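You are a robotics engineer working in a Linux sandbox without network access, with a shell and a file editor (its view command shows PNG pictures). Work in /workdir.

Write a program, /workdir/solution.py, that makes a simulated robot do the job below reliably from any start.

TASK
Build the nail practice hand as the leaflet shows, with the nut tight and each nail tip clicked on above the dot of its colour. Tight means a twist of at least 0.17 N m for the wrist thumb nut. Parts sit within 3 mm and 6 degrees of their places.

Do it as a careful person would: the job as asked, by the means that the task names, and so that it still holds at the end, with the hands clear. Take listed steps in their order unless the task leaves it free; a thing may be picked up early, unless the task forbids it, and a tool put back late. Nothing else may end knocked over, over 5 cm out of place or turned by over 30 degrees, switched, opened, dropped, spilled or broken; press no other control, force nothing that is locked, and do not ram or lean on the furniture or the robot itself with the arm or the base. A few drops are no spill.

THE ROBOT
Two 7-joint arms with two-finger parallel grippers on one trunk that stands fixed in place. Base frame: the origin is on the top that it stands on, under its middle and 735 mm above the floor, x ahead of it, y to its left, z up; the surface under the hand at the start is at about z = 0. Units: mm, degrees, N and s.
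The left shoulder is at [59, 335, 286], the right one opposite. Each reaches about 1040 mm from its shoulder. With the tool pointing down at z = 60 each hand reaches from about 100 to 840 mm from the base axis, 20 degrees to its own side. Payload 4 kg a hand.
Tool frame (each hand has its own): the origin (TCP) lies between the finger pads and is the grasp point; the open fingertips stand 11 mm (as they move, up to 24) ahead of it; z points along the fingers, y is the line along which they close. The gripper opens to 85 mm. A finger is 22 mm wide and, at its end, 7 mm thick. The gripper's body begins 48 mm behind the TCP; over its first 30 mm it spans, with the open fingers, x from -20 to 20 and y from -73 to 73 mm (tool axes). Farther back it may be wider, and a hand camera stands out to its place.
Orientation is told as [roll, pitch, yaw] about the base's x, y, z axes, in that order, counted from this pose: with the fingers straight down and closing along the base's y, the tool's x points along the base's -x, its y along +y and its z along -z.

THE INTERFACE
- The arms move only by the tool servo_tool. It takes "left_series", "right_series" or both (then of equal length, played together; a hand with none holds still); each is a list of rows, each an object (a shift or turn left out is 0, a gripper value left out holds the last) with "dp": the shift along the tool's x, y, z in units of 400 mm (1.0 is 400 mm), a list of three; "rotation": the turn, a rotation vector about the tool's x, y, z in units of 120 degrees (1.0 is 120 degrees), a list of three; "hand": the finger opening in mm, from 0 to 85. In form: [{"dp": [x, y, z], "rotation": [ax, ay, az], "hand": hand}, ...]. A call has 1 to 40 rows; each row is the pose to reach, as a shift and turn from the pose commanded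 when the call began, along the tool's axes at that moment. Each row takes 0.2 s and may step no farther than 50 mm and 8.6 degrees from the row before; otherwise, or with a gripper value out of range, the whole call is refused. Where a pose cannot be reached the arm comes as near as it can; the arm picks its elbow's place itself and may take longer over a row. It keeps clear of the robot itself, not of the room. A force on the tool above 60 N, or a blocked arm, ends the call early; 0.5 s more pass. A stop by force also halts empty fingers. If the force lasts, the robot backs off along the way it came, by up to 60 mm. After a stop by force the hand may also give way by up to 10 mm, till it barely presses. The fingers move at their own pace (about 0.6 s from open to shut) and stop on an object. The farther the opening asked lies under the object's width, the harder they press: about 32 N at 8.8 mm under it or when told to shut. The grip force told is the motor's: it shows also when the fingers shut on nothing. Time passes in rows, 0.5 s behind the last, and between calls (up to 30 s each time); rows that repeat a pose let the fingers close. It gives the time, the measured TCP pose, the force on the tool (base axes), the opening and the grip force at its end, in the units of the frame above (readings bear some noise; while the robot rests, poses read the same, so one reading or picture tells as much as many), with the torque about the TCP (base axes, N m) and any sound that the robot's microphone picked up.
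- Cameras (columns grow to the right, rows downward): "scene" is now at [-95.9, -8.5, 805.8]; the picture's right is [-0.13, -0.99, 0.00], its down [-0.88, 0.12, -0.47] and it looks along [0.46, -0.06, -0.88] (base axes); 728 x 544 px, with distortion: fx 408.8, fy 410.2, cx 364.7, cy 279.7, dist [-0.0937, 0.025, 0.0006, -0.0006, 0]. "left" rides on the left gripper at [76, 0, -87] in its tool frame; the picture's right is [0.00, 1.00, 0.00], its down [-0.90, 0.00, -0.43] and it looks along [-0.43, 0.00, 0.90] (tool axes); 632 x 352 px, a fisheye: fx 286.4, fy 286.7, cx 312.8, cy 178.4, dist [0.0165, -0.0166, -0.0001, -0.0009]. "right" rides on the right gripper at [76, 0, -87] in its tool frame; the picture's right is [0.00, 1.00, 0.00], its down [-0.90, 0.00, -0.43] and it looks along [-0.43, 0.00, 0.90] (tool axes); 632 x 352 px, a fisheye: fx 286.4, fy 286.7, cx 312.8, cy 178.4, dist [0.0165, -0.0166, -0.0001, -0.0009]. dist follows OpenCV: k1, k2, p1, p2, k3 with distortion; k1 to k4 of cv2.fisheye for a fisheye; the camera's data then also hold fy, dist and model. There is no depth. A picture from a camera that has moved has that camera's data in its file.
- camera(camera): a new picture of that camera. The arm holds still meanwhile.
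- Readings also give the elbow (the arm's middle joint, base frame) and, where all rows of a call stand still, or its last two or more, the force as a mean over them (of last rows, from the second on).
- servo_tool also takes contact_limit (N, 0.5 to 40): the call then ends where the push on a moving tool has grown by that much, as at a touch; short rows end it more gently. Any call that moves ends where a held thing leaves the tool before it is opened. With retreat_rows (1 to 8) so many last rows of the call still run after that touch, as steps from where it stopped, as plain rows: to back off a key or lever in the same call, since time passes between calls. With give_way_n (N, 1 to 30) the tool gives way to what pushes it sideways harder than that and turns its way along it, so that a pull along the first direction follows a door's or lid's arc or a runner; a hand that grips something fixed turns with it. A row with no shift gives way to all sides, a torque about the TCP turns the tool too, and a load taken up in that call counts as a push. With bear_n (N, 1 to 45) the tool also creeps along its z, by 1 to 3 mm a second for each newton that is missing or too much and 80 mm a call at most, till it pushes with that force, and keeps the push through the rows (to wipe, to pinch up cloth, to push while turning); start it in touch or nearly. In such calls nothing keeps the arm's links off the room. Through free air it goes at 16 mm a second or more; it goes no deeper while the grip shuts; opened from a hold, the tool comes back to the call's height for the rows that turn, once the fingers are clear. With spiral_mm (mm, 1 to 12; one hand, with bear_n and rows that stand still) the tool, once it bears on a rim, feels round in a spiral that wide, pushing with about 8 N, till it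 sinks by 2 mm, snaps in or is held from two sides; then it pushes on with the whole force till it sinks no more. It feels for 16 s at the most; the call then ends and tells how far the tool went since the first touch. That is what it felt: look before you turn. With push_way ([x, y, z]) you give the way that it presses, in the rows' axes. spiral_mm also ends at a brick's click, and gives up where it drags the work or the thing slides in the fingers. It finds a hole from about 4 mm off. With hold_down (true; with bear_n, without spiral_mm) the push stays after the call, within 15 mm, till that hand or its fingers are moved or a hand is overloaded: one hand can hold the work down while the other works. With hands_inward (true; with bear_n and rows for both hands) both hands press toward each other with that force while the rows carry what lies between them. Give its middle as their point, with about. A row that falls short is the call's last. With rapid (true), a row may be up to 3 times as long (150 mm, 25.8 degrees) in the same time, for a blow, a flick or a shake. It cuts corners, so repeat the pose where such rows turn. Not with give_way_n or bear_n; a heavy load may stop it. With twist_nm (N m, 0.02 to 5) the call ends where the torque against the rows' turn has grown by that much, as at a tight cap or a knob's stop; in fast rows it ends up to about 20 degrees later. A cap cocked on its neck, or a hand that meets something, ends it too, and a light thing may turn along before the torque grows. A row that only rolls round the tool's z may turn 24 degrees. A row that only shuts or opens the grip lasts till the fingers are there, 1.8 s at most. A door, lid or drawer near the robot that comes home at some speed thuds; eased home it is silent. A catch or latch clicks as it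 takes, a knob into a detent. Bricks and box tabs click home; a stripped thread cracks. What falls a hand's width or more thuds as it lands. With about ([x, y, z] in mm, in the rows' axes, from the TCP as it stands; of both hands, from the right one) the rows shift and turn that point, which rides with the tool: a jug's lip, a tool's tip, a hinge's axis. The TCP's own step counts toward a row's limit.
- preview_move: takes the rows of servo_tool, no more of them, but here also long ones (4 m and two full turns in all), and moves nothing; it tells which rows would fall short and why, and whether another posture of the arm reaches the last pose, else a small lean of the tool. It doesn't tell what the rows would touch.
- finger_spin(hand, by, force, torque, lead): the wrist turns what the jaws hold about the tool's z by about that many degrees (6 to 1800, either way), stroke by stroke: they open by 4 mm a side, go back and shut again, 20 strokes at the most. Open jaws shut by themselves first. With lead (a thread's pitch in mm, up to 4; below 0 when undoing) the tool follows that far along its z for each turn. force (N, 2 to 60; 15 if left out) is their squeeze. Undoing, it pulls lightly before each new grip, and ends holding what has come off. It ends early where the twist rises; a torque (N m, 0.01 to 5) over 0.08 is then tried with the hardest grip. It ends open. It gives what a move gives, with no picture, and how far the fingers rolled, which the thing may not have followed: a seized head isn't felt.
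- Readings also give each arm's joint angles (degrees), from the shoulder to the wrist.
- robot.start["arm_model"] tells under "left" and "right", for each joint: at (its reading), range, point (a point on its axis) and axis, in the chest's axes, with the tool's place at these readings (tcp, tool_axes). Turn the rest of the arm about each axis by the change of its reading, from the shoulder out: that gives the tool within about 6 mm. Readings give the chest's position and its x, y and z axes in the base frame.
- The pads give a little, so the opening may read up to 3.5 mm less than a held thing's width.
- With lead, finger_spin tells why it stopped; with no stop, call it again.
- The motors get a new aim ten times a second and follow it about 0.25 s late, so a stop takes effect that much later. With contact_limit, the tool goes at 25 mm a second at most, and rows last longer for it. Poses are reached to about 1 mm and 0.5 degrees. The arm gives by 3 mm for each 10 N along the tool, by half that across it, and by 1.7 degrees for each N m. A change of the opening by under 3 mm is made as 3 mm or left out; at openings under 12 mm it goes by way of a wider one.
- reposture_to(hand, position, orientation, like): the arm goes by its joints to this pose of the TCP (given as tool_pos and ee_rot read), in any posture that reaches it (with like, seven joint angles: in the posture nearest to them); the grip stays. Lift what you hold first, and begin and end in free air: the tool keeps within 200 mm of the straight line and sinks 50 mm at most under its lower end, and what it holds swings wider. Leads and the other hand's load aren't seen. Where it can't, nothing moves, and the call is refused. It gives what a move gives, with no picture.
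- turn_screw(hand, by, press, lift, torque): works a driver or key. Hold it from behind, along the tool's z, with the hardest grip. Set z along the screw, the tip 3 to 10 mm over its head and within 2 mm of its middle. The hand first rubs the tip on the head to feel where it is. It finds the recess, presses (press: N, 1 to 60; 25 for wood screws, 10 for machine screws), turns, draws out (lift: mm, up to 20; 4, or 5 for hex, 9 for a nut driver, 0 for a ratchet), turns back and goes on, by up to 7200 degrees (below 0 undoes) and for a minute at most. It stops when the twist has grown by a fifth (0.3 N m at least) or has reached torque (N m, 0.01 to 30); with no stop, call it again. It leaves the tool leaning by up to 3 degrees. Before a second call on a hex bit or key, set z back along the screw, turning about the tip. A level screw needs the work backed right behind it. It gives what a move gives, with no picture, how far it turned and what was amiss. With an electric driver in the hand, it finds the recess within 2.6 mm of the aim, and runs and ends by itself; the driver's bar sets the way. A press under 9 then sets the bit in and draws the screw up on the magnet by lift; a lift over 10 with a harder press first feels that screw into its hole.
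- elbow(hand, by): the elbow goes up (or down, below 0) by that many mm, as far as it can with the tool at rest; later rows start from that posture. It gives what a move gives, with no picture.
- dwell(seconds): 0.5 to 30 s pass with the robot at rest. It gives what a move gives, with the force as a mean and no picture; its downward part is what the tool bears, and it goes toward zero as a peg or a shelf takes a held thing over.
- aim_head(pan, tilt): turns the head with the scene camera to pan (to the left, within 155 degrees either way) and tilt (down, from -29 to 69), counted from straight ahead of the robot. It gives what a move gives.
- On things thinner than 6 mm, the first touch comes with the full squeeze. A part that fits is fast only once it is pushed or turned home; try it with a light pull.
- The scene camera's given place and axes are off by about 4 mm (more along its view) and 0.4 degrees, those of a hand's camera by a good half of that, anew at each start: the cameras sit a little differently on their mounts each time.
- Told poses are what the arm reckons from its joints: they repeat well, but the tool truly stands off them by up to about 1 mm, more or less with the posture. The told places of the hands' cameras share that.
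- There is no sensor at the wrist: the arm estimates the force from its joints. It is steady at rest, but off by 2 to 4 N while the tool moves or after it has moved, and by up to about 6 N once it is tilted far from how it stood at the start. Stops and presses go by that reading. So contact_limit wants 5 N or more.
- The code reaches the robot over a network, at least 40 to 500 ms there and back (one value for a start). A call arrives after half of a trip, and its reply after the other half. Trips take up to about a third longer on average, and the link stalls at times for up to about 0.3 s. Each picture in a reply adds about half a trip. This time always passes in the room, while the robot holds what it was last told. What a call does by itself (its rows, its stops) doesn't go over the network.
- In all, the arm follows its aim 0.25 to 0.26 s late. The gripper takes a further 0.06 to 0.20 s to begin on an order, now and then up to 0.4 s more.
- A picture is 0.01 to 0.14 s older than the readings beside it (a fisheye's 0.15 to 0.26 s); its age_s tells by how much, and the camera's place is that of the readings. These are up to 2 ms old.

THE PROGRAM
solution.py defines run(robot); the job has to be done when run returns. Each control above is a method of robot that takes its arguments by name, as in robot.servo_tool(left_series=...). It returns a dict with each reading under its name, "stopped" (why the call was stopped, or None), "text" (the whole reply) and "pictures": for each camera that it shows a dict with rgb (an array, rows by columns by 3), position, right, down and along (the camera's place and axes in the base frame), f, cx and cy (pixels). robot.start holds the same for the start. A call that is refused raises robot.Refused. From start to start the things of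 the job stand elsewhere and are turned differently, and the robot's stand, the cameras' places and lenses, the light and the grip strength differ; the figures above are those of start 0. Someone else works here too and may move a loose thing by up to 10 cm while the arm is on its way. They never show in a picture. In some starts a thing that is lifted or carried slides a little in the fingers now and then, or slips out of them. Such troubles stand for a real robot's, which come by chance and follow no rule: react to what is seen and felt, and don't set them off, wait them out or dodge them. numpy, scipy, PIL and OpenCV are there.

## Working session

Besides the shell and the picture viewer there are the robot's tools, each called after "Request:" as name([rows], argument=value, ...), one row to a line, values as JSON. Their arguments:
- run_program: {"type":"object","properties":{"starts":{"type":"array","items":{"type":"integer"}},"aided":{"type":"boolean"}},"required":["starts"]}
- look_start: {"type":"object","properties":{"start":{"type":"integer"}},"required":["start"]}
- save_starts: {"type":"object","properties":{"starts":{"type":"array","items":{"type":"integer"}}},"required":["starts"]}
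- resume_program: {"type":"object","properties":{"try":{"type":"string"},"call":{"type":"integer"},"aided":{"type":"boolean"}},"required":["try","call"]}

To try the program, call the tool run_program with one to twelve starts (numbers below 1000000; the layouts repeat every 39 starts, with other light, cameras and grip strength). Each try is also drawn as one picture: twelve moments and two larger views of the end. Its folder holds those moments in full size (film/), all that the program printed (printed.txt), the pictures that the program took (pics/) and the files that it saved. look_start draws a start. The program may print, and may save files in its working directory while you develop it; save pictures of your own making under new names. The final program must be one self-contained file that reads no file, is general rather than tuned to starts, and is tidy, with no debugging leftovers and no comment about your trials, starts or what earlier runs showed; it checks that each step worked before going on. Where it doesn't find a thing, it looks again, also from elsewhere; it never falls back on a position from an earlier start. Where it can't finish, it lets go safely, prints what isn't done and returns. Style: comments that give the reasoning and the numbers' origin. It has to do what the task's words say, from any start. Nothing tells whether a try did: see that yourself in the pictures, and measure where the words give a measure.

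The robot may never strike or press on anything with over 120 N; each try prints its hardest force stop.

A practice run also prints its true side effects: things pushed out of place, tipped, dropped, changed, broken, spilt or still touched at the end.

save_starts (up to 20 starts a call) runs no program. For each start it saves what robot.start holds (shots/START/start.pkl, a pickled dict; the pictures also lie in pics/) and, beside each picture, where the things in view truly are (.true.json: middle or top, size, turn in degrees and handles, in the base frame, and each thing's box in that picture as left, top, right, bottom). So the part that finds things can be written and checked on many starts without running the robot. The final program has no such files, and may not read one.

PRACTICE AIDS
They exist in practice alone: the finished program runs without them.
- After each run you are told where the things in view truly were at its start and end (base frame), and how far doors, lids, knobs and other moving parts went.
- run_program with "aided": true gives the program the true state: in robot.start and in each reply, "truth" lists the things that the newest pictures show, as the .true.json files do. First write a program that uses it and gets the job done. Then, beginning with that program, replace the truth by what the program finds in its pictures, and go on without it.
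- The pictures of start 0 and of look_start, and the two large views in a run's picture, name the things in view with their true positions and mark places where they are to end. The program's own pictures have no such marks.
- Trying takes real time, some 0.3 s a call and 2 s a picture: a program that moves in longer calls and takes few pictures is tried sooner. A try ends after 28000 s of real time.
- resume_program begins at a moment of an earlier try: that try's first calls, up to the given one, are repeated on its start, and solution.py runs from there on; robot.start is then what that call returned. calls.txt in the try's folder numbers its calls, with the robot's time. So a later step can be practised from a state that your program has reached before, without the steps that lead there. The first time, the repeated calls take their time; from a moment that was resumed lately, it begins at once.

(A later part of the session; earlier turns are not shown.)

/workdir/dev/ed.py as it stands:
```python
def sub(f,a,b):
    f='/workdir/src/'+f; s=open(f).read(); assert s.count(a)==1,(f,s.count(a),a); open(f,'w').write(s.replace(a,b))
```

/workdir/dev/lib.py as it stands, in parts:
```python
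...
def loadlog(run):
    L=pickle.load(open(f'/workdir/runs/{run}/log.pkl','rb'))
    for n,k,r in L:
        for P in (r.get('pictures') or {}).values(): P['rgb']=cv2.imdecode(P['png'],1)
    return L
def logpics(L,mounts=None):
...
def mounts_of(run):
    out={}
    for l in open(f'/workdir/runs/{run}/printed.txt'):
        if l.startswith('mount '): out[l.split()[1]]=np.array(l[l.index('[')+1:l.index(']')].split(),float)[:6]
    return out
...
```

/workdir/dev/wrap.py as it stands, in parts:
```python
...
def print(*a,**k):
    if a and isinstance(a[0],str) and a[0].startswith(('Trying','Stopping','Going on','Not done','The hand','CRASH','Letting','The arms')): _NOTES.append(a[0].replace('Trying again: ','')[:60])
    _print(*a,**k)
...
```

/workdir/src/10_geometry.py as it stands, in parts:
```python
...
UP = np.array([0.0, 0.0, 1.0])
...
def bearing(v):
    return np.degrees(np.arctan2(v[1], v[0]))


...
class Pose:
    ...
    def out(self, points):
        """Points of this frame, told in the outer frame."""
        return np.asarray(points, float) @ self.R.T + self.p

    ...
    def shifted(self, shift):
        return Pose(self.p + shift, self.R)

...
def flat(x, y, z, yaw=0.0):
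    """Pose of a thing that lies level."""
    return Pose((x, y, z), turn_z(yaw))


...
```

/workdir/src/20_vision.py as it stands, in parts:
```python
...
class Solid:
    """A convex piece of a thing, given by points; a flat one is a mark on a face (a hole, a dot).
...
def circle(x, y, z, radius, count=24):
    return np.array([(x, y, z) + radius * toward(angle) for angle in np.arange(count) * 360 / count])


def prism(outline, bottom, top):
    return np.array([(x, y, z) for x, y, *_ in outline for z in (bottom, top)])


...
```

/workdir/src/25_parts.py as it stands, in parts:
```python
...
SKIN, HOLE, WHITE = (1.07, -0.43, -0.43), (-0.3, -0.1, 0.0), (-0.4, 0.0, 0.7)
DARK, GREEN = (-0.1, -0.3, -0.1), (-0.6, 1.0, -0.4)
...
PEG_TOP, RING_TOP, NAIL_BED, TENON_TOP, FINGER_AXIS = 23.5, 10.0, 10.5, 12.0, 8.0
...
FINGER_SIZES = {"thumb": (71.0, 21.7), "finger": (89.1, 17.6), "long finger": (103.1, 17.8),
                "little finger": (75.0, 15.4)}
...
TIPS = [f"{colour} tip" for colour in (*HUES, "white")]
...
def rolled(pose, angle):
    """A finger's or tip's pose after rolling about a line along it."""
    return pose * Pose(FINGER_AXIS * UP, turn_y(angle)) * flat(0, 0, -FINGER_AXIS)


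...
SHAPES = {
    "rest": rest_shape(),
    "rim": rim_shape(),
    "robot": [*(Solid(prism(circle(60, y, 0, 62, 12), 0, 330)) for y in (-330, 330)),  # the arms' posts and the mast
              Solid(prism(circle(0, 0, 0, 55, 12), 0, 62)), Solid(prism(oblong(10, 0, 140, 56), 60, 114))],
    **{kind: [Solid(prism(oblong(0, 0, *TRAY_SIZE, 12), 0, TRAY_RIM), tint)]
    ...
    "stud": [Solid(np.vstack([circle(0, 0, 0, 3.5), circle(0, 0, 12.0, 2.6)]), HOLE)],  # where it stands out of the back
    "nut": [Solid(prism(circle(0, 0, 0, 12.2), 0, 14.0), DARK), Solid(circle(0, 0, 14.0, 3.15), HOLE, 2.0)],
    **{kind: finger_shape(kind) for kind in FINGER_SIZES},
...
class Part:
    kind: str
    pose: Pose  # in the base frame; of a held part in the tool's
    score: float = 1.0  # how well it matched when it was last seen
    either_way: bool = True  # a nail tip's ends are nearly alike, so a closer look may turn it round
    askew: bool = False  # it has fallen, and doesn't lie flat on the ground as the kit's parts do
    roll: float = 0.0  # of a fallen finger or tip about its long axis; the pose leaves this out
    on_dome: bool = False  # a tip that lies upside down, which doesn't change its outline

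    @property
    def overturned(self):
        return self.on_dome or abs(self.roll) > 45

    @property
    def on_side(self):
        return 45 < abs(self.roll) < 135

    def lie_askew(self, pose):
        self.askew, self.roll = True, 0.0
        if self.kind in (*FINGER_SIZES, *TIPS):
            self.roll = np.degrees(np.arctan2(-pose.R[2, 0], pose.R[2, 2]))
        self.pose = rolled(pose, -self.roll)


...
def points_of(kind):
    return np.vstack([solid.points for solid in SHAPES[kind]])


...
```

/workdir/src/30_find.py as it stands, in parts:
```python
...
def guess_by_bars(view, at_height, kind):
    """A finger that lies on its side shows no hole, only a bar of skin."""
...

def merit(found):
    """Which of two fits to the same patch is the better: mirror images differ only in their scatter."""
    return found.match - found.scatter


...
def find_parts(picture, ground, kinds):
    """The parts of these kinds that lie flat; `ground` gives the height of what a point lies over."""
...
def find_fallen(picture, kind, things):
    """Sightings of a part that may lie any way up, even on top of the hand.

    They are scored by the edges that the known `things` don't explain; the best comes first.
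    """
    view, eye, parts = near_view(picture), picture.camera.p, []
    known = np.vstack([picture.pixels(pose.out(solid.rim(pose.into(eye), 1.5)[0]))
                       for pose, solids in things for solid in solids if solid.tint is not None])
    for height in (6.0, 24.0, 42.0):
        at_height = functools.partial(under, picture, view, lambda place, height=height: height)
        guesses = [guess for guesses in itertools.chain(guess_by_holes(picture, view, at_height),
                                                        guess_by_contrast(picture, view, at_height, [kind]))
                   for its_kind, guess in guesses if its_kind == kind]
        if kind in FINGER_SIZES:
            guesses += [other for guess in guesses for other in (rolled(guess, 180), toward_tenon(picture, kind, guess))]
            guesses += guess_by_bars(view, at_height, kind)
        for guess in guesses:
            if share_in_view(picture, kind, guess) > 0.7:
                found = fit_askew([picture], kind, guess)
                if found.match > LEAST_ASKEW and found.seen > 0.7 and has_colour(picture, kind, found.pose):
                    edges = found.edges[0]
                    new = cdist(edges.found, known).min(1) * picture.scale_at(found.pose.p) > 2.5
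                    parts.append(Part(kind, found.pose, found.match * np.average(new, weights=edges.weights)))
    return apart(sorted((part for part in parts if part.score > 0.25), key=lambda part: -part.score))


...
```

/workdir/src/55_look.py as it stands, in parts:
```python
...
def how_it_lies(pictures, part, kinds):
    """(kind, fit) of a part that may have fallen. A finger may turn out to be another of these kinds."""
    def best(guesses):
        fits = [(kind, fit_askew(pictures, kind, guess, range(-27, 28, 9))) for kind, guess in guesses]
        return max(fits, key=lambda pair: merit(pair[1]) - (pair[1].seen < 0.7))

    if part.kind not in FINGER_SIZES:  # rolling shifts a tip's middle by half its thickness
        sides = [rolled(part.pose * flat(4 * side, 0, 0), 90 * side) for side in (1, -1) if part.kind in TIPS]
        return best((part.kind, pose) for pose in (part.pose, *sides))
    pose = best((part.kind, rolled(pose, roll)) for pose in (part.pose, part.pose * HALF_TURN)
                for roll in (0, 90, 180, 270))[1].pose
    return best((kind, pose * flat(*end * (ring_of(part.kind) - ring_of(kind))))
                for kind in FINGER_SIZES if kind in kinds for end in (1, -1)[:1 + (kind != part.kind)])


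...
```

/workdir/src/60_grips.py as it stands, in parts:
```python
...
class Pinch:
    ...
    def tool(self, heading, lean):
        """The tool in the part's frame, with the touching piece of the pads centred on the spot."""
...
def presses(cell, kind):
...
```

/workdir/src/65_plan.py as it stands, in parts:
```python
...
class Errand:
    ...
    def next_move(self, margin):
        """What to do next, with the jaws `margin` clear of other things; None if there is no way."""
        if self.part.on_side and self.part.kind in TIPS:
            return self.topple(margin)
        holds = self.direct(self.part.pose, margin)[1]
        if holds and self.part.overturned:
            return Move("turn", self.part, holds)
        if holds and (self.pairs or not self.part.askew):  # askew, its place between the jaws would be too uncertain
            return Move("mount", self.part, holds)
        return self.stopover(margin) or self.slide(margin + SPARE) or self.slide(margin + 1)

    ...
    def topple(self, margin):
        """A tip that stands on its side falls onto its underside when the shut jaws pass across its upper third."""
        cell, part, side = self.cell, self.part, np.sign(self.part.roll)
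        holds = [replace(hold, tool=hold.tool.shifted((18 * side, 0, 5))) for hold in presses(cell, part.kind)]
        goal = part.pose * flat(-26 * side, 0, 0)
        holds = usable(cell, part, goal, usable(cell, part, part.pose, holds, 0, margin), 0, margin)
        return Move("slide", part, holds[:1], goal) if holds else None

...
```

```bash
cd /workdir; grep -l "nut has slipped" runs/0[2-5]*/printed.txt | while read f; do echo $f $(grep -A60 "nut has slipped" $f | grep -m1 "nut.* T\[" | sed 's/.* T\[/T[/' | cut -c1-50) "|" $(tail -2 $f | head -1 | cut -c1-80); done; cat src/50_cell.py
```

```text
runs/032_start48/printed.txt T[381, 448] z4 yaw 53 tilt 0 wanted [373.8 119.8 | ws. | the little finger has slipped out of the jaws. | the finger has slipped ou
runs/057_start86/printed.txt T[340, 379] z4 yaw -119 tilt 0 wanted [390.2 242.8 | the nut has slipped out of the jaws. | The hand is built, its nut tight and all
runs/057_start89/printed.txt T[340, 407] z0 yaw -164 tilt 90 wanted [393.7 239. | the nut has slipped out of the jaws. | the nut is not to be found.


# --------------------------------------------------------------------------
# What is known about the table
# --------------------------------------------------------------------------
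class Cell:
    def __init__(self, robot):
        self.robot, self.readings = robot, robot.start
        self.arms = [Arm(self, side) for side in SIDES]
        self.leaflet = self.rest = self.bounds = None
        self.trays, self.loose, self.stock_taken = [], [], False
        self.seats, self.built = [], []
        self.mirages = []  # sightings that a close look or the jaws have not borne out
        self.last_seen = {}  # where each kind of part went missing
        self.astray = set()  # kinds of which a part may have fallen: it can lie any way up, and on top of anything
        self.taken_from = None  # where the part in hand was lying
        self.snaps = 0
        self.upset = False  # something has gone wrong, so things may not be where they were

    def call(self, name, **arguments):
        try:
            self.readings = getattr(self.robot, name)(**arguments)
        except self.robot.Refused as refusal:
            raise Trouble(f"{name} was refused: {refusal}") from None
        self.snaps += bool(re.search("heard:.*snap", self.readings["text"]))
        return self.readings

    def forget(self, part, mirage=False):
        self.loose.remove(part)
        self.last_seen[part.kind] = part.pose.p
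        self.mirages += [part] * mirage

    def is_mirage(self, part):
        """One wrong sighting may have been a true one that was moved since; two at one place are not."""
        return sum(each.kind == part.kind and not differ(each.pose, part.pose, 5, 180) for each in self.mirages) >= 2

    def wanted(self):
        """How many parts of each kind are still to go on."""
        return Counter(KIT) - Counter(seat.kind for seat in self.built)

    def other_than(self, arm):
        return self.arms[arm is self.arms[0]]

    def things(self, but=None):
        """(pose, solids) of all that lies on the table."""
        things = [(tray.pose, SHAPES["rim"]) for tray in self.trays]
        things += [(part.pose, SHAPES[part.kind]) for part in self.loose if part is not but]
        things += [(self.rest * part.pose, SHAPES[part.kind]) for part in self.built if part is not but]
        return things if but == "rest" else things + [(self.rest, SHAPES["rest"])]

    def ground(self, point):
        """The height of what lies under a point."""
        for back in (self.rest * seat.pose for seat in self.built if seat.kind == "back"):
            if covers(Part("back", back), point):
                return back.p[2] + BACK_TOP
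        if outside(self.rest, REST_SIZE, point) < 0:
            return REST_TOP
        return TRAY_FLOOR if any(outside(tray.pose, TRAY_SIZE, point) < 0 for tray in self.trays) else 0.0

    def mark_bounds(self):
        """Furniture stands round the table. The room near the kit and the shoulders is known to be free."""
        slabs = [self.rest] + [tray.pose for tray in self.trays]
        corners = [pose.out(prism(oblong(0, 0, *TRAY_SIZE)[::5], 0, 0)) for pose in slabs]
        spots = [circle(*p, 220, 8) for p in np.vstack(corners + [part.pose.p for part in self.loose])]
        spots += [circle(*shoulder_of(side), 90, 8) for side in SIDES]
        self.bounds = ConvexHull(np.vstack(spots)[:, :2]).equations

    def beyond_bounds(self, points):
        return (points[..., :2] @ self.bounds[:, :2].T + self.bounds[:, 2]).max(-1)

    def distance_to_leaflet(self, points):
        if self.leaflet is None:
            return np.full(len(points), np.inf)
        return SHAPES["leaflet"][0].distance(self.leaflet.into(points))

    def is_open(self, points, margin):
        """For each point, whether it lies over open table."""
        points = points * (1, 1, 0) + UP
        distances = [solid.distance(points) for solid in SHAPES["robot"]] + [self.distance_to_leaflet(points)]
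        return (np.min(distances, 0) > margin) & (self.beyond_bounds(points) < -40)

    def distance_to_room(self, points, side):
        """For the arm's bulk: table, walls, the head's mast, the other arm's post, leaflet and furniture."""
        distances = [points[:, 2] + 8, SIDE_LIMIT - np.abs(points[:, 1]), post_distance(points, (0, 0), 53, 62),
                     box_distance(points, (-60, -28, 60), (79, 28, 114)),
                     box_distance(points, (-150, -25, 100), (15, 25, 900)),
                     post_distance(points, shoulder_of(side)[:2] * (1, -1), 70, 400), self.distance_to_leaflet(points)]
        if self.bounds is not None:
            distances.append(np.maximum(-self.beyond_bounds(points), points[:, 2] - FURNITURE_TOP))
        return np.min(distances, 0)

    def distance_to_work(self, points):
        """From the room that the finished hand and its nut take up."""
        if self.rest is None:
            return np.full(len(points), np.inf)
        palm, stud = (self.rest * PALM_ON_REST).out([(0, 0, 0), (*PIN_HOLES[1], 0)])[:, :2]
        return np.minimum(post_distance(points, palm, 60, REST_TOP + BLOCK_TOP + BACK_TOP),
                          post_distance(points, stud, 13, STUD_TOP + 3))

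    def passing_height(self, point):
        """Jaws and load travel at least so high: over the loose parts, and near the rest over its stud."""
        away = 0 if self.rest is None else outside(self.rest, REST_SIZE, point)
        return 6 + np.interp(away, [80, 160], [STUD_TOP, TRAY_FLOOR + PEG_TOP])

    def gap(self, points, but=None):
        """The least distance of the points from anything on the table, up to 10 mm."""
        least = 10.0
        for pose, solids in self.things(but):
            local = pose.into(points)
            low, high = local.min(0) - least, local.max(0) + least
            for solid in solids:
                if solid.planes is not None and (solid.low < high).all() and (solid.high > low).all():
                    least = min(least, solid.distance(local).min())
        return least

    def photo(self, arm):
        data = self.robot.camera(camera=arm.side)["pictures"][arm.side]
        arm.glare += 0.2 * ((data["rgb"][:230, 100:-100, 1] >= 250).mean() - arm.glare)  # the part above the jaws
        blinds = [(each.pose, jaw_solids(each.opening)) for each in self.arms]
        blinds += [(self.leaflet, SHAPES["leaflet"]), (flat(0, 0, 0), SHAPES["robot"])]
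        return Picture(data, arm.mount, blinds + ([(arm.pose * arm.held.pose, SHAPES[arm.held.kind])] if arm.held else []))

    def two_views(self, arm, hover, points, opening=None):
        """Pictures from above the points and then from `hover`: together they also tell heights."""
        (heading, lean), middle = heading_and_lean(hover), points.mean(0)
        # The picture ends soon on the camera's side, and shows what lies straight below only at leans of 0 to 30 degrees.
        slant, height = np.radians(lean - np.clip(lean, 0, 30)), hover.out(CAMERA_ON_TOOL)[2] - middle[2]
        over = middle + toward(heading) * (max(((points - middle) @ toward(heading)).max() - 18, 0) - height * np.tan(slant))
        pictures = []
        for share, lift in itertools.product((1.0, 0.5), (0, 35)):
            above = hover.shifted(share * (over - hover.out(CAMERA_ON_TOOL)) * (1, 1, 0)).raised(lift)
            above = above.raised(max(self.passing_height(above.p) - arm.lowest(above, opening or arm.opening), 0))
            if np.isfinite(arm.discomfort(above, opening or arm.opening)) and self.reach(arm, above, opening):
                pictures.append(self.photo(arm))
                break
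        self.go(arm, hover, opening)
        return pictures + [self.photo(arm)]

    def masked(self, pictures, point, but):
        """The pictures without what the things round the point hide."""
        near = [(pose, solids) for pose, solids in self.things(but) if np.linalg.norm(pose.p - point) < 260]
        return [picture.behind(near) for picture in pictures]

    def measure(self, pictures, part, guess, spread, reach, **options):
        return fit(self.masked(pictures, guess.p, part), SHAPES[part.kind], guess, spread, reach, **options)

    def reach(self, arm, tool, opening=None):
        """Travel, with the other arm out of the way. Gives whether the arm got there."""
        self.other_than(arm).park()
        for _ in range(2):
            if arm.is_twisted:
                arm.park()
            arrived = arm.travel(tool, opening)
            if not arm.is_twisted:
                break
        return arrived

    def go(self, arm, tool, opening=None):
        if not self.reach(arm, tool, opening):
            arm.setbacks.append(tool.R)
            raise Trouble(f"the {arm.side} arm finds no way to {tool.p.round()}")

    def viewpoint(self, arm, point, distance, headings):
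        """(cost, tool pose) that shows the point from as straight above as the arm manages."""
        best = np.inf, None
        for heading, slant, off_tool in itertools.product(headings, (0, 15, -15, 30, 45, 55), (12, 25)):
            # The line of sight slants out from the vertical, and lies `off_tool` degrees off the tool's z.
            tool = tool_pose((0, 0, 0), heading, slant + off_tool)
            sight = np.sin(np.radians(slant)) * toward(heading) - np.cos(np.radians(slant)) * UP
            tool = tool.shifted(point - distance * sight - tool.out(CAMERA_ON_TOOL))
            cost = abs(slant) / 5 + abs(wrap(heading - heading_and_lean(arm.aim)[0])) / 120
            if cost < best[0] and arm.lowest(tool, WIDE_OPEN) > self.passing_height(tool.p) + 10:
                best = min(best, (cost + arm.discomfort(tool), tool), key=lambda pair: pair[0])
        return best

    def look_at(self, point, distance):
        """A picture of the point by the arm that gets there more easily; None if neither does."""
        views = [(arm, *self.viewpoint(arm, point, distance, range(0, 360, 30))) for arm in self.arms]
        arm, _, tool = min(views, key=lambda view: view[1] + np.linalg.norm(view[0].pose.p - point) / 250)
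        return self.photo(arm) if tool and self.reach(arm, tool, WIDE_OPEN) else None

    def check_rest(self, pictures):
        """Measure the rest. A view that shows little of it only confirms its place."""
        pictures = self.masked(pictures, self.rest.p, "rest")
        found = fit(pictures, SHAPES["rest"], self.rest, level_spread(3, 1.0, 1.5), reach=5)
        if found.match < 0.75:
            found = best_of([found, fit_near(pictures, SHAPES["rest"], self.rest)])
        print("  rest", show(found.pose), f"{found.match:.2f} {found.seen:.2f}", tru("practice hand rest", self.rest.p))  # DEV
        if found.match < 0.5:
            raise Trouble("the rest is not where it was")
        if found.match > 0.75 or differ(found.pose, self.rest, 5, 2):
            self.rest = levelled(found.pose, 0)
        return found

    def confirm_rest(self, pictures):
        """The rest's pose as these pictures have it, provided that the plans made for it still hold."""
        before, found = self.rest, self.check_rest(pictures)
        if differ(self.rest, before, 12, 5):
            raise Trouble("the rest has been moved")
        return found.pose
```

```bash
cd /workdir/dev; export OMP_NUM_THREADS=1 OPENBLAS_NUM_THREADS=1; cat > _a.py <<'E'
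from ed import sub
sub('25_parts.py','''    "nut": [Solid(prism(circle(0, 0, 0, 12.2), 0, 14.0), DARK), Solid(circle(0, 0, 14.0, 3.15), HOLE, 2.0)],''',
'''    "nut": [Solid(prism(circle(0, 0, 0, 12.2), 0, 14.0), DARK), *(Solid(circle(0, 0, z, 3.15), HOLE, 2.0) for z in (14, 0))],''')
sub('25_parts.py','''        self.askew, self.roll = True, 0.0
        if self.kind in (*FINGER_SIZES, *TIPS):
''','''        self.askew, self.roll, on_rim = True, 0.0, self.kind == "nut" and pose.tilt > 60
        if on_rim:  # the nut is round, so any way that it has tipped over is a roll
            pose *= flat(0, 0, 0, bearing(-pose.R[2]))
        if on_rim or self.kind in (*FINGER_SIZES, *TIPS):
''')
sub('25_parts.py','''# of a fallen finger or tip about its long axis; the pose leaves this out''','''# of a fallen finger, tip or nut about its y axis; the pose leaves this out''')
sub('25_parts.py','''    """A finger's or tip's pose after rolling about a line along it."""''','''    """A small part's pose after rolling about a line along its y."""''')
sub('55_look.py','''    if part.kind not in FINGER_SIZES:  # rolling shifts''','''    if part.kind == "nut":  # it may stand on its rim like a wheel
        middle = part.pose.out(FINGER_AXIS * UP) - FINGER_AXIS * UP
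        wheels = [rolled(flat(*middle, yaw), 90) for yaw in range(0, 180, 30)]
        return best((part.kind, pose) for pose in (part.pose, *wheels))
    if part.kind not in FINGER_SIZES:  # rolling shifts''')
sub('65_plan.py','''        if self.part.on_side and self.part.kind in TIPS:''','''        if self.part.on_side and self.part.kind not in FINGER_SIZES:''')
sub('65_plan.py','''        """A tip that stands on its side falls onto its underside when the shut jaws pass across its upper third."""
        cell, part, side = self.cell, self.part, np.sign(self.part.roll)
        holds = [replace(hold, tool=hold.tool.shifted((18 * side, 0, 5))) for hold in presses(cell, part.kind)]
''','''        """A tip or the nut that stands on its side falls flat when the shut jaws pass across its upper third."""
        cell, part, side = self.cell, self.part, np.sign(self.part.roll)
        start = (points_of(part.kind)[:, 2].max() + 10) * side, 0, 5
        holds = [replace(hold, tool=hold.tool.shifted(start)) for hold in presses(cell, part.kind)]
''')
E
python3 _a.py; grep -n "__mul__\|__imul__" ../src/10_geometry.py; cat > _b.py <<'E'
from lib import *
import time
run='057_start89'
L=loadlog(run); P={i:p for i,cam,p,t,read in logpics(L,mounts_of(run))}
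for ids,pose in (((450,453,456),flat(337.8,384.8,41.8,-13)),((480,487,490),flat(339.4,403,-5.4,0))):
    pics=[P[i] for i in ids]
    f=find_fallen(pics[0],'nut',[(flat(313.6,226.7,0,-92.1),SHAPES['rest'])])
    part=f[0] if f else Part('nut',pose); part.lie_askew(part.pose)
    t=time.time(); k,found=how_it_lies(pics,part,['nut'])
    print(len(f),found.pose.out((0,0,7)).round(1),found.pose.R[:,2].round(2),found.match,found.seen,found.scatter,time.time()-t)
    part.lie_askew(found.pose); print(part.pose.p,part.pose.yaw,part.pose.tilt,part.roll)
for i in (435,438,441,444,447,450,465):
    print(i,[(p.pose.p.round().tolist(),round(p.score,2)) for p in find_fallen(P[i],'nut',[(flat(313.6,226.7,0,-92.1),SHAPES['rest'])])])
E
python3 _b.py
```

```text
37:    def __mul__(self, other):
0 [339.6 406.8  16.8] [-0.28  0.96  0.02] 0.8023782509745246 1.0 0.2804374564721947 1.5954179763793945
[339.31097443 407.79940642   8.81222479] 106.42607653437653 0.0 89.12111419009814
0 [339.6 406.6  16.9] [-0.28  0.96  0.  ] 0.9181686125932336 1.0 0.38978439282551147 1.6550815105438232
[339.29023657 407.53987053   8.86787809] 106.04508133548836 8.537736462515939e-07 89.9254536398676
435 [([340.0, 404.0, 19.0], np.float64(0.63))]
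438 []
441 []
444 []
447 []
450 []
465 []
```

```bash
cd /workdir; grep -n -B12 -A14 "stopped.*force\|60 N\|force.*stop" runs/057_start88/printed.txt | cut -c1-210 | head -70; grep -c . runs/057_start80/printed.txt; grep -n "^==\|^--\|Planning\|Trying\|Looking" runs/057_start80/printed.txt | cut -c1-150 | head -70
```

```text
44-search finger 250 [  60. -180.    0.] 329
45-  stock [] dropped []
46-search finger 250 [480.   0.   0.] 314
47-  stock [('finger', [456.0, 207.0], 0.96)] dropped []
48--- mount palm [('left', [2.0, -10.0])] None 104
49-  stock [('back', [361.0, 568.0], 0.81), ('palm', [366.0, 438.0], 0.78)] dropped []
50-  located palm [365.7 438.4   4.4] yaw -88.0 tilt 0.0 0.75 0.96 0.48 T[366, 438] z4 yaw -88 tilt 0
51-  at grip [ 0.6 -0.3  0.1 -0.2 -0.  -0.2] [-1.1 -1.   1.9]
52-  gripped 75.2 26.9 [-0.3 -0.6 -0.  -0.  -0.   0.5] 0.61
53-  rest [200.5 162.   -0.6] yaw -94.0 tilt 0.0 0.76 0.51 T[201, 162] z0 yaw -94 tilt 0
54-  in hand [-0.1 -0.  -0.2] [0.1 0.3 0.1] 0.65 0.95 0.46 [247.3 172.2  69.6] yaw -93.1 tilt 0.2 T[248, 172] z69 yaw -93 tilt 0
55-  in hand [ 0.   0.  -0.4] [0.1 0.3 0.2] 0.65 0.95 0.47 [247.2 172.2  69.4] yaw -93.0 tilt 0.2 T[248, 172] z69 yaw -93 tilt 0
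56:  [129] servo_tool stopped in row 6 (left hand): the force on the tool changed by as much as was asked; the commanded pose now lies on the row's line, as far along as the tool got
57-  down 0.6 [ 0.4  0.5  0.6 -0.1 -0.1  0.1] [-0.7  0.8  1.8] [ 0.1 -0.2  0.2]
58-  rest [199.7 162.2  -0.3] yaw -94.0 tilt 0.0 0.69 0.80 T[201, 162] z0 yaw -94 tilt 0
59-  sits palm [ 1.   0.1  0.5 -0.  -0.   0.2] 0.67 0.90 T[248, 170] z14 yaw -94 tilt 0 wanted [246.9 170.6  13.7] yaw -94.0 tilt 0.0 False
60-== little finger 133
61--- mount little finger [('right', [0.0, 0.0])] None 133
62-  stock [('little finger', [354.0, -35.0], 0.97), ('thumb', [352.0, -134.0], 0.94), ('finger', [361.0, -184.0], 0.93), ('purple tip', [269.0, -258.0], 0.91)] dropped []
63-  located little finger [353.9 -35.4   4.4] yaw -89.8 tilt 0.0 0.97 1.00 0.27 T[354, -36] z4 yaw -90 tilt 0
64-  at grip [ 0.1 -0.   0.1  0.1  0.  -0.1] [-0.5 -1.7  0.3]
65-  gripped 15.2 27.0 [-0.7 -0.2  0.  -0.   0.   0. ] 0.91
66-  rest [200.4 162.7  -0.3] yaw -93.5 tilt 0.0 0.93 0.55 T[201, 162] z0 yaw -94 tilt 0
67-  base palm [ 0.4  0.1  0.4 -0.   0.  -0.1] 0.79 0.55 T[248, 170] z14 yaw -94 tilt 0 [248.  171.7  14.1] yaw -93.5 tilt 0.0
68-  in hand [-0.1  0.   0. ] [-0.  -0.3  0. ] 0.90 0.74 0.36 [186.3 225.9  69.3] yaw -119.8 tilt 0.2 T[188, 225] z69 yaw -120 tilt 0
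69-  in hand [-0.4  0.   0.4] [ 0.  -0.1  0. ] 0.90 0.74 0.36 [186.5 225.7  69.7] yaw -119.9 tilt 0.1 T[188, 225] z69 yaw -120 tilt 0
70-  down 0.6 [-0.3  0.4  0.6  0.1 -0.2  0.2] [ 1.9 -1.3  5.4] [0.3 0.3 0.2]
71-  rest [200.4 162.8  -0.5] yaw -93.5 tilt 0.0 0.92 0.54 T[201, 162] z0 yaw -94 tilt 0
72-  sits little finger [ 0.4  0.8  1.  -0.   0.   0.1] 0.83 0.97 T[188, 227] z26 yaw -120 tilt 0 wanted [185.6 226.7  25.6] yaw -119.6 tilt 0.0 False
73-== finger 157
74--- mount finger [('right', [121.0, 0.0])] None 157
75-  stock [('finger', [457.0, 205.0], 0.95)] dropped []
76-  located finger [456.7 205.1   0.7] yaw 31.1 tilt 0.0 0.95 1.00 0.31 T[456, 205] z0 yaw 31 tilt 0
77-  at grip [ 0.2 -0.2 -0.4  0.   0.   0.1] [0.6 0.  1. ]
78-  gripped 17.6 26.3 [ 0.9  0.   0.  -0.  -0.  -0.3] 0.95
79-  rest [200.5 162.9   0.1] yaw -93.5 tilt 0.0 0.92 0.52 T[201, 162] z0 yaw -94 tilt 0
80-  base palm [ 0.4 -0.1  0.  -0.   0.  -0.5] 0.84 0.35 T[248, 171] z14 yaw -94 tilt 0 [248.  171.6  14.1] yaw -94.0 tilt 0.0
81-  in hand [-0.5 -0.5 -0. ] [ 0.1 -0.3  0.1] 0.90 0.79 0.35 [166.6 137.4  69.8] yaw -72.4 tilt 0.5 T[168, 138] z69 yaw -73 tilt 0
82-  in hand [-0.6 -0.5  0.1] [ 0.1 -0.2  0.1] 0.90 0.79 0.35 [166.7 137.4  69.9] yaw -72.4 tilt 0.4 T[168, 138] z69 yaw -73 tilt 0
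83:  [181] servo_tool stopped in row 6 (right hand): the force on the tool changed by as much as was asked; the commanded pose now lies on the row's line, as far along as the tool got
84-  down 0.6 [-0.4  0.5  0.6 -0.1  0.1  0.1] [-0.1 -0.8  0.7] [ 0.1 -0.1  0.2]
85-  rest [200.7 162.9  -0.3] yaw -93.5 tilt 0.0 0.88 0.54 T[201, 162] z0 yaw -94 tilt 0
86-  sits finger [-0.1  0.9  0.8 -0.   0.   0.2] 0.84 1.00 T[168, 138] z26 yaw -72 tilt 0 wanted [166.6 137.   25.7] yaw -72.6 tilt 0.0 False
87-== thumb 185
88--- mount thumb [('right', [0.0, 10.0])] None 185
89-  stock [('long finger', [368.0, -84.0], 0.96), ('thumb', [352.0, -134.0], 0.96), ('finger', [361.0, -183.0], 0.95)] dropped []
90-  located thumb [ 351.7 -133.6    4.1] yaw -89.8 tilt 0.0 0.95 1.00 0.30 T[352, -134] z4 yaw -90 tilt 0
91-  at grip [ 0.6  0.2 -0.3  0.2  0.3  0.1] [ 0.8 -0.7  2.3]
92-  gripped 21.6 27.4 [-0.6 -0.1  0.   0.   0.  -0. ] 0.93
93-  rest [200.6 162.4   0. ] yaw -93.8 tilt 0.0 0.85 0.50 T[201, 162] z0 yaw -94 tilt 0
94-  base palm [ 0.5  0.8  0.2 -0.  -0.  -0.5] 0.87 0.51 T[248, 171] z14 yaw -94 tilt 0 [248.2 171.7  14.2] yaw -94.3 tilt 0.0
95-  in hand [0.1 0.6 0.1] [-0.  -0.1  0. ] 0.77 0.79 0.44 [229.1 111.   69.9] yaw -37.5 tilt 0.1 T[230, 111] z70 yaw -38 tilt 0
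96-  in hand [-0.4  0.6  1.3] [0.  0.8 0. ] 0.79 0.79 0.41 [229.4 111.4  71.1] yaw -37.5 tilt 0.9 T[230, 111] z70 yaw -38 tilt 0
97:  [203] servo_tool stopped in row 6 (right hand): the force on the tool changed by as much as was asked; the commanded pose now lies on the row's line, as far along as the tool got
98-  down -0.1 [ 0.4  0.2 -0.1  0.1 -0.1 -0.1] [ 0.1 -0.6  0.4] [0.2 0.1 0.2]
99-  rest [200.6 162.8  -0.5] yaw -93.6 tilt 0.0 0.85 0.54 T[201, 162] z0 yaw -94 tilt 0
100-  sits thumb [ 0.3  1.1  1.3 -0.   0.  -0.3] 0.79 0.97 T[229, 112] z26 yaw -38 tilt 0 wanted [228.8 111.4  25.5] yaw -37.7 tilt 0.0 False
101-== finger 207
102--- mount finger [('right', [0.0, 0.0])] None 207
103-  stock [('finger', [361.0, -183.0], 0.97), ('long finger', [368.0, -84.0], 0.91), ('pink tip', [235.0, 15.0], 0.91)] dropped []
104-  located finger [ 361.  -182.5    4.4] yaw -89.9 tilt 0.0 0.96 1.00 0.29 T[361, -183] z4 yaw -90 tilt 0
105-  at grip [-0.2 -0.1 -0.1  0.2 -0.2  0.2] [0.3 0.8 1.2]
106-  gripped 17.6 26.9 [-0.5 -0.3  0.  -0.   0.   0. ] 0.95
107-  rest [200.7 163.   -0.1] yaw -93.5 tilt 0.0 0.90 0.41 T[201, 162] z0 yaw -94 tilt 0
108-  base palm [0.3 0.6 0.4 0.  0.  0.1] 0.84 0.35 T[248, 171] z14 yaw -94 tilt 0 [248.1 172.4  14.3] yaw -93.4 tilt 0.0
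109-  in hand [ 0.1 -0.3  0. ] [-0.  0.  0.] 0.92 0.79 0.30 [167.6 198.8  70.6] yaw -102.9 tilt 0.2 T[169, 198] z69 yaw -103 tilt 0
110-  in hand [ 0.1 -0.3 -0. ] [-0.2  0.  -0. ] 0.92 0.79 0.30 [167.6 198.8  70.6] yaw -102.9 tilt 0.2 T[169, 198] z69 yaw -103 tilt 0
111-  down 0.6 [ 0.1  0.5  0.6 -0.  -0.2  0.2] [-0.2 -1.4  6.3] [0.1 0.  0.2]
--
175-  in hand [ 0.  0. -0.] [-0. -0. -0.] 0.44 0.81 0.54 [319.3 442.5  43.9] yaw 1.7 tilt 0.1 T[319, 443] z44 yaw 117 tilt 0
486
15:== palm 52
83:-- slide palm [('right', [-15.0, 20.0])] [766.4 -68.1   3.7] yaw -150.2 tilt 0.0 234
95:-- mount palm [('left', [-63.0, 30.0])] None 266
113:== little finger 309
114:-- mount little finger [('left', [-79.0, 0.0])] None 309
127:== finger 334
128:-- mount finger [('right', [90.0, 0.0])] None 334
140:== thumb 364
141:-- mount thumb [('right', [106.0, -10.0])] None 364
153:== finger 389
154:-- mount finger [('right', [82.0, 0.0])] None 389
167:== long finger 413
168:-- mount long finger [('left', [-90.0, 0.0])] None 413
181:== back 443
182:-- slide back [('left', [-1.0, 50.0])] [775.6 -40.3   3.6] yaw 93.6 tilt 0.0 443
198:-- slide back [('right', [11.0, 20.0])] [770.  -21.4   3.7] yaw 85.9 tilt 0.0 471
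209:-- mount back [('right', [72.0, 20.0]), ('left', [72.0, -0.0])] None 499
242:== nut 548
243:-- carry nut [('left', [-129.0, -30.0])] [362.1  45.8   4. ] yaw 0.1 tilt 0.0 548
250:-- mount nut [('right', [90.0, 0.0])] None 577
294:== red tip 659
295:-- mount red tip [('right', [-175.0, 0.0])] None 659
312:== white tip 693
364:-- slide white tip [('right', [57.0, 0.0])] [ 92.8 106.4   0.2] yaw 57.4 tilt 0.0 809
381:-- slide white tip [('right', [62.0, 0.0])] [ 93.7 114.2   0.2] yaw 62.0 tilt 0.0 836
402:-- mount white tip [('right', [152.0, 0.0])] None 870
419:== pink tip 898
420:-- mount pink tip [('left', [-31.0, 0.0])] None 898
437:== purple tip 933
438:-- mount purple tip [('right', [-124.0, 0.0])] None 933
455:== teal tip 969
456:-- mount teal tip [('left', [-56.0, 0.0])] None 969
```

```bash
cd /workdir/dev; export OMP_NUM_THREADS=1 OPENBLAS_NUM_THREADS=1; cat > _a.py <<'E'
from ed import sub
sub('55_look.py','''    if part.kind == "nut":  # it may stand on its rim like a wheel
        middle = part.pose.out(FINGER_AXIS * UP) - FINGER_AXIS * UP
        wheels = [rolled(flat(*middle, yaw), 90) for yaw in range(0, 180, 30)]
        return best((part.kind, pose) for pose in (part.pose, *wheels))
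''','''    if part.kind == "nut":
        return best((part.kind, pose) for pose in (part.pose, *guess_on_rim(part.pose)))
''')
sub('30_find.py','''def merit(found):''','''def guess_on_rim(pose):
    """The nut may stand like a wheel, facing any way."""
    return [rolled(flat(*pose.out(FINGER_AXIS * UP) - FINGER_AXIS * UP, yaw), 90) for yaw in range(0, 180, 30)]


def merit(found):''')
sub('30_find.py','''            guesses += guess_by_bars(view, at_height, kind)
''','''            guesses += guess_by_bars(view, at_height, kind)
        elif kind == "nut" and height < 10:
            guesses += [wheel for guess in guesses for wheel in guess_on_rim(guess)]
''')
E
python3 _a.py; cat > _b.py <<'E'
from lib import *
import time
run='057_start89'
L=loadlog(run); P={i:p for i,cam,p,t,read in logpics(L,mounts_of(run))}
for i in (435,438,441,444,447,450,453,465,480,487,490,502,459,462,469):
    t=time.time()
    print(i,[(p.pose.out((0,0,7)).round().tolist(),round(p.pose.tilt),round(float(p.score),2)) for p in find_fallen(P[i],'nut',[(flat(313.6,226.7,0,-92.1),SHAPES['rest'])])],round(time.time()-t,1),[(p.kind,p.pose.p.round().tolist()) for p in find_parts(P[i],lambda p:4,['nut'])])
E
python3 _b.py
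```

```text
435 [([340.0, 406.0, 19.0], 88, 0.65)] 7.5 []
438 [([340.0, 407.0, 23.0], 89, 0.98), ([226.0, 334.0, 15.0], 100, 0.51)] 6.6 []
441 [([339.0, 406.0, 20.0], 88, 0.55)] 7.2 []
444 [([340.0, 407.0, 18.0], 92, 0.95)] 2.0 []
447 [([340.0, 407.0, 21.0], 89, 0.95)] 3.0 []
450 [([340.0, 408.0, 15.0], 89, 0.65)] 6.8 []
453 [([340.0, 406.0, 20.0], 89, 0.98)] 5.7 []
465 [([340.0, 407.0, 17.0], 89, 0.97), ([317.0, 330.0, 10.0], 114, 0.57)] 4.0 []
480 [([339.0, 407.0, 15.0], 89, 0.99)] 6.9 []
487 [([340.0, 406.0, 18.0], 89, 0.99), ([225.0, 330.0, 2.0], 112, 0.57)] 5.9 []
490 [([339.0, 407.0, 20.0], 91, 0.93)] 3.4 []
502 [([339.0, 407.0, 18.0], 91, 0.98)] 7.7 []
459 [] 2.2 []
462 [] 4.9 []Traceback (most recent call last):
  File "/workdir/dev/_b.py", line 7, in <module>
    print(i,[(p.pose.out((0,0,7)).round().tolist(),round(p.pose.tilt),round(float(p.score),2)) for p in find_fallen(P[i],'nut',[(flat(313.6,226.7,0,-92.1),SHAPES['rest'])])],round(time.time()-t,1),[(p.kind,p.pose.p.round().tolist()) for p in find_parts(P[i],lambda p:4,['nut'])])
                                                                                                                    ~^^^
KeyError: 469
```

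```bash
cd /workdir; grep -n "stopped" runs/057_start88/printed.txt | grep -v "as much as was asked" | cut -c1-260; sed -n 1,22p runs/057_start88/printed.txt | cut -c1-220; tail -3 runs/057_start88/printed.txt | cut -c1-300
```

```text
131:  [265] servo_tool stopped in row 2 (left hand): the held thing left the tool; the commanded pose is now the measured one
197:  [376] finger_spin fingers rolled: 399.0 / strokes: 5 / stopped: the twist at the wrist rose to the torque asked for
253:  [478] servo_tool stopped in row 3 (right hand): the force on the tool passed its limit at 60 N (the readings are from after the stop); the commanded pose is now the measured one
survey 0.93 {'rest': ('[272.  203.8  -0.1] yaw -91.0 tilt 0.0', np.float64(0.99)), 'green tray': ('[326.8 503.8  -0.1] yaw 91.9 tilt 0.0', np.float64(0.91)), 'grey tray': ('[328.  -81.9  -0.1] yaw 89.9 tilt 0.0', np.floa
  rest [252.9 194.7  -0. ] yaw -96.0 tilt 0.0 0.19 0.85 T[201, 162] z0 yaw -94 tilt 0
Looking again: the rest is not where it was.
survey 0.93 {'rest': ('[196.1 163.1  -0.1] yaw -93.7 tilt 0.0', np.float64(0.97)), 'green tray': ('[326.9 503.8  -0.1] yaw 91.9 tilt 0.0', np.float64(0.91)), 'grey tray': ('[328.  -81.8  -0.1] yaw 89.9 tilt 0.0', np.floa
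  rest [198.8 161.4   3.6] yaw -93.8 tilt 0.0 0.95 0.83 T[201, 162] z0 yaw -94 tilt 0
  rest [201.9 165.5   2.9] yaw -93.7 tilt 0.0 0.92 0.84 T[201, 162] z0 yaw -94 tilt 0
mount left 2 [-0.2  2.3  3.9  0.   0.1 -0.  -1.1 -2.9 -0. ]
  rest [202.5 160.5  -0.4] yaw -93.5 tilt 0.0 0.96 0.78 T[201, 162] z0 yaw -94 tilt 0
  rest [203.4 164.2   0.2] yaw -93.5 tilt 0.0 0.89 0.84 T[201, 162] z0 yaw -94 tilt 0
  rest [201.5 165.9  -0.6] yaw -93.5 tilt 0.0 0.93 0.77 T[201, 162] z0 yaw -94 tilt 0
elbow right [ 31.9  58.2 -66.2  82.8  42.2  69.7  70. ]
  -> [ 48.7  43.1 -26.   83.7   6.6  58.8  96.7]
  rest [198.1 165.7   0.5] yaw -93.4 tilt 0.0 0.93 0.78 T[201, 162] z0 yaw -94 tilt 0
mount right 4 [-1.4  2.4  0.7 -0.  -0.1 -0.   2.3 -2.5 -0.1]
dots [{'red tip': 0.4, 'pink tip': 1.2}, {'white tip': 0.7}, {'pink tip': 0.5}, {'purple tip': 0.3}, {'teal tip': 0.2}]
== palm 46
  tray green tray [331.7 503.1  -0.1] yaw 91.9 tilt 0.0 0.98 0.72 T[332, 504] z0 yaw -88 tilt 0
  stock [('nut', [149.0, 363.0], 0.98), ('back', [361.0, 567.0], 0.95)] dropped []
  tray grey tray [335.2 -85.3  -5.3] yaw 90.0 tilt 0.0 0.94 0.74 T[335, -85] z0 yaw -90 tilt 0
  stock [('long finger', [368.0, -85.0], 0.98), ('little finger', [354.0, -36.0], 0.97), ('teal tip', [198.0, -223.0], 0.96), ('red tip', [241.0, -112.0], 0.96), ('thumb', [352.0, -134.0], 0.96), ('pink tip', [236.0, 15.
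search palm 250 [330. 510.   0.] 711
  stock [('nut', [150.0, 363.0], 0.99), ('back', [361.0, 568.0], 0.95)] dropped []
.                                                                                                                                                                                                                                                                                                           
The hand is built, its nut tight and all tips clicked on.
calls 613 real 1949 cpu 158 t 1257.6
```

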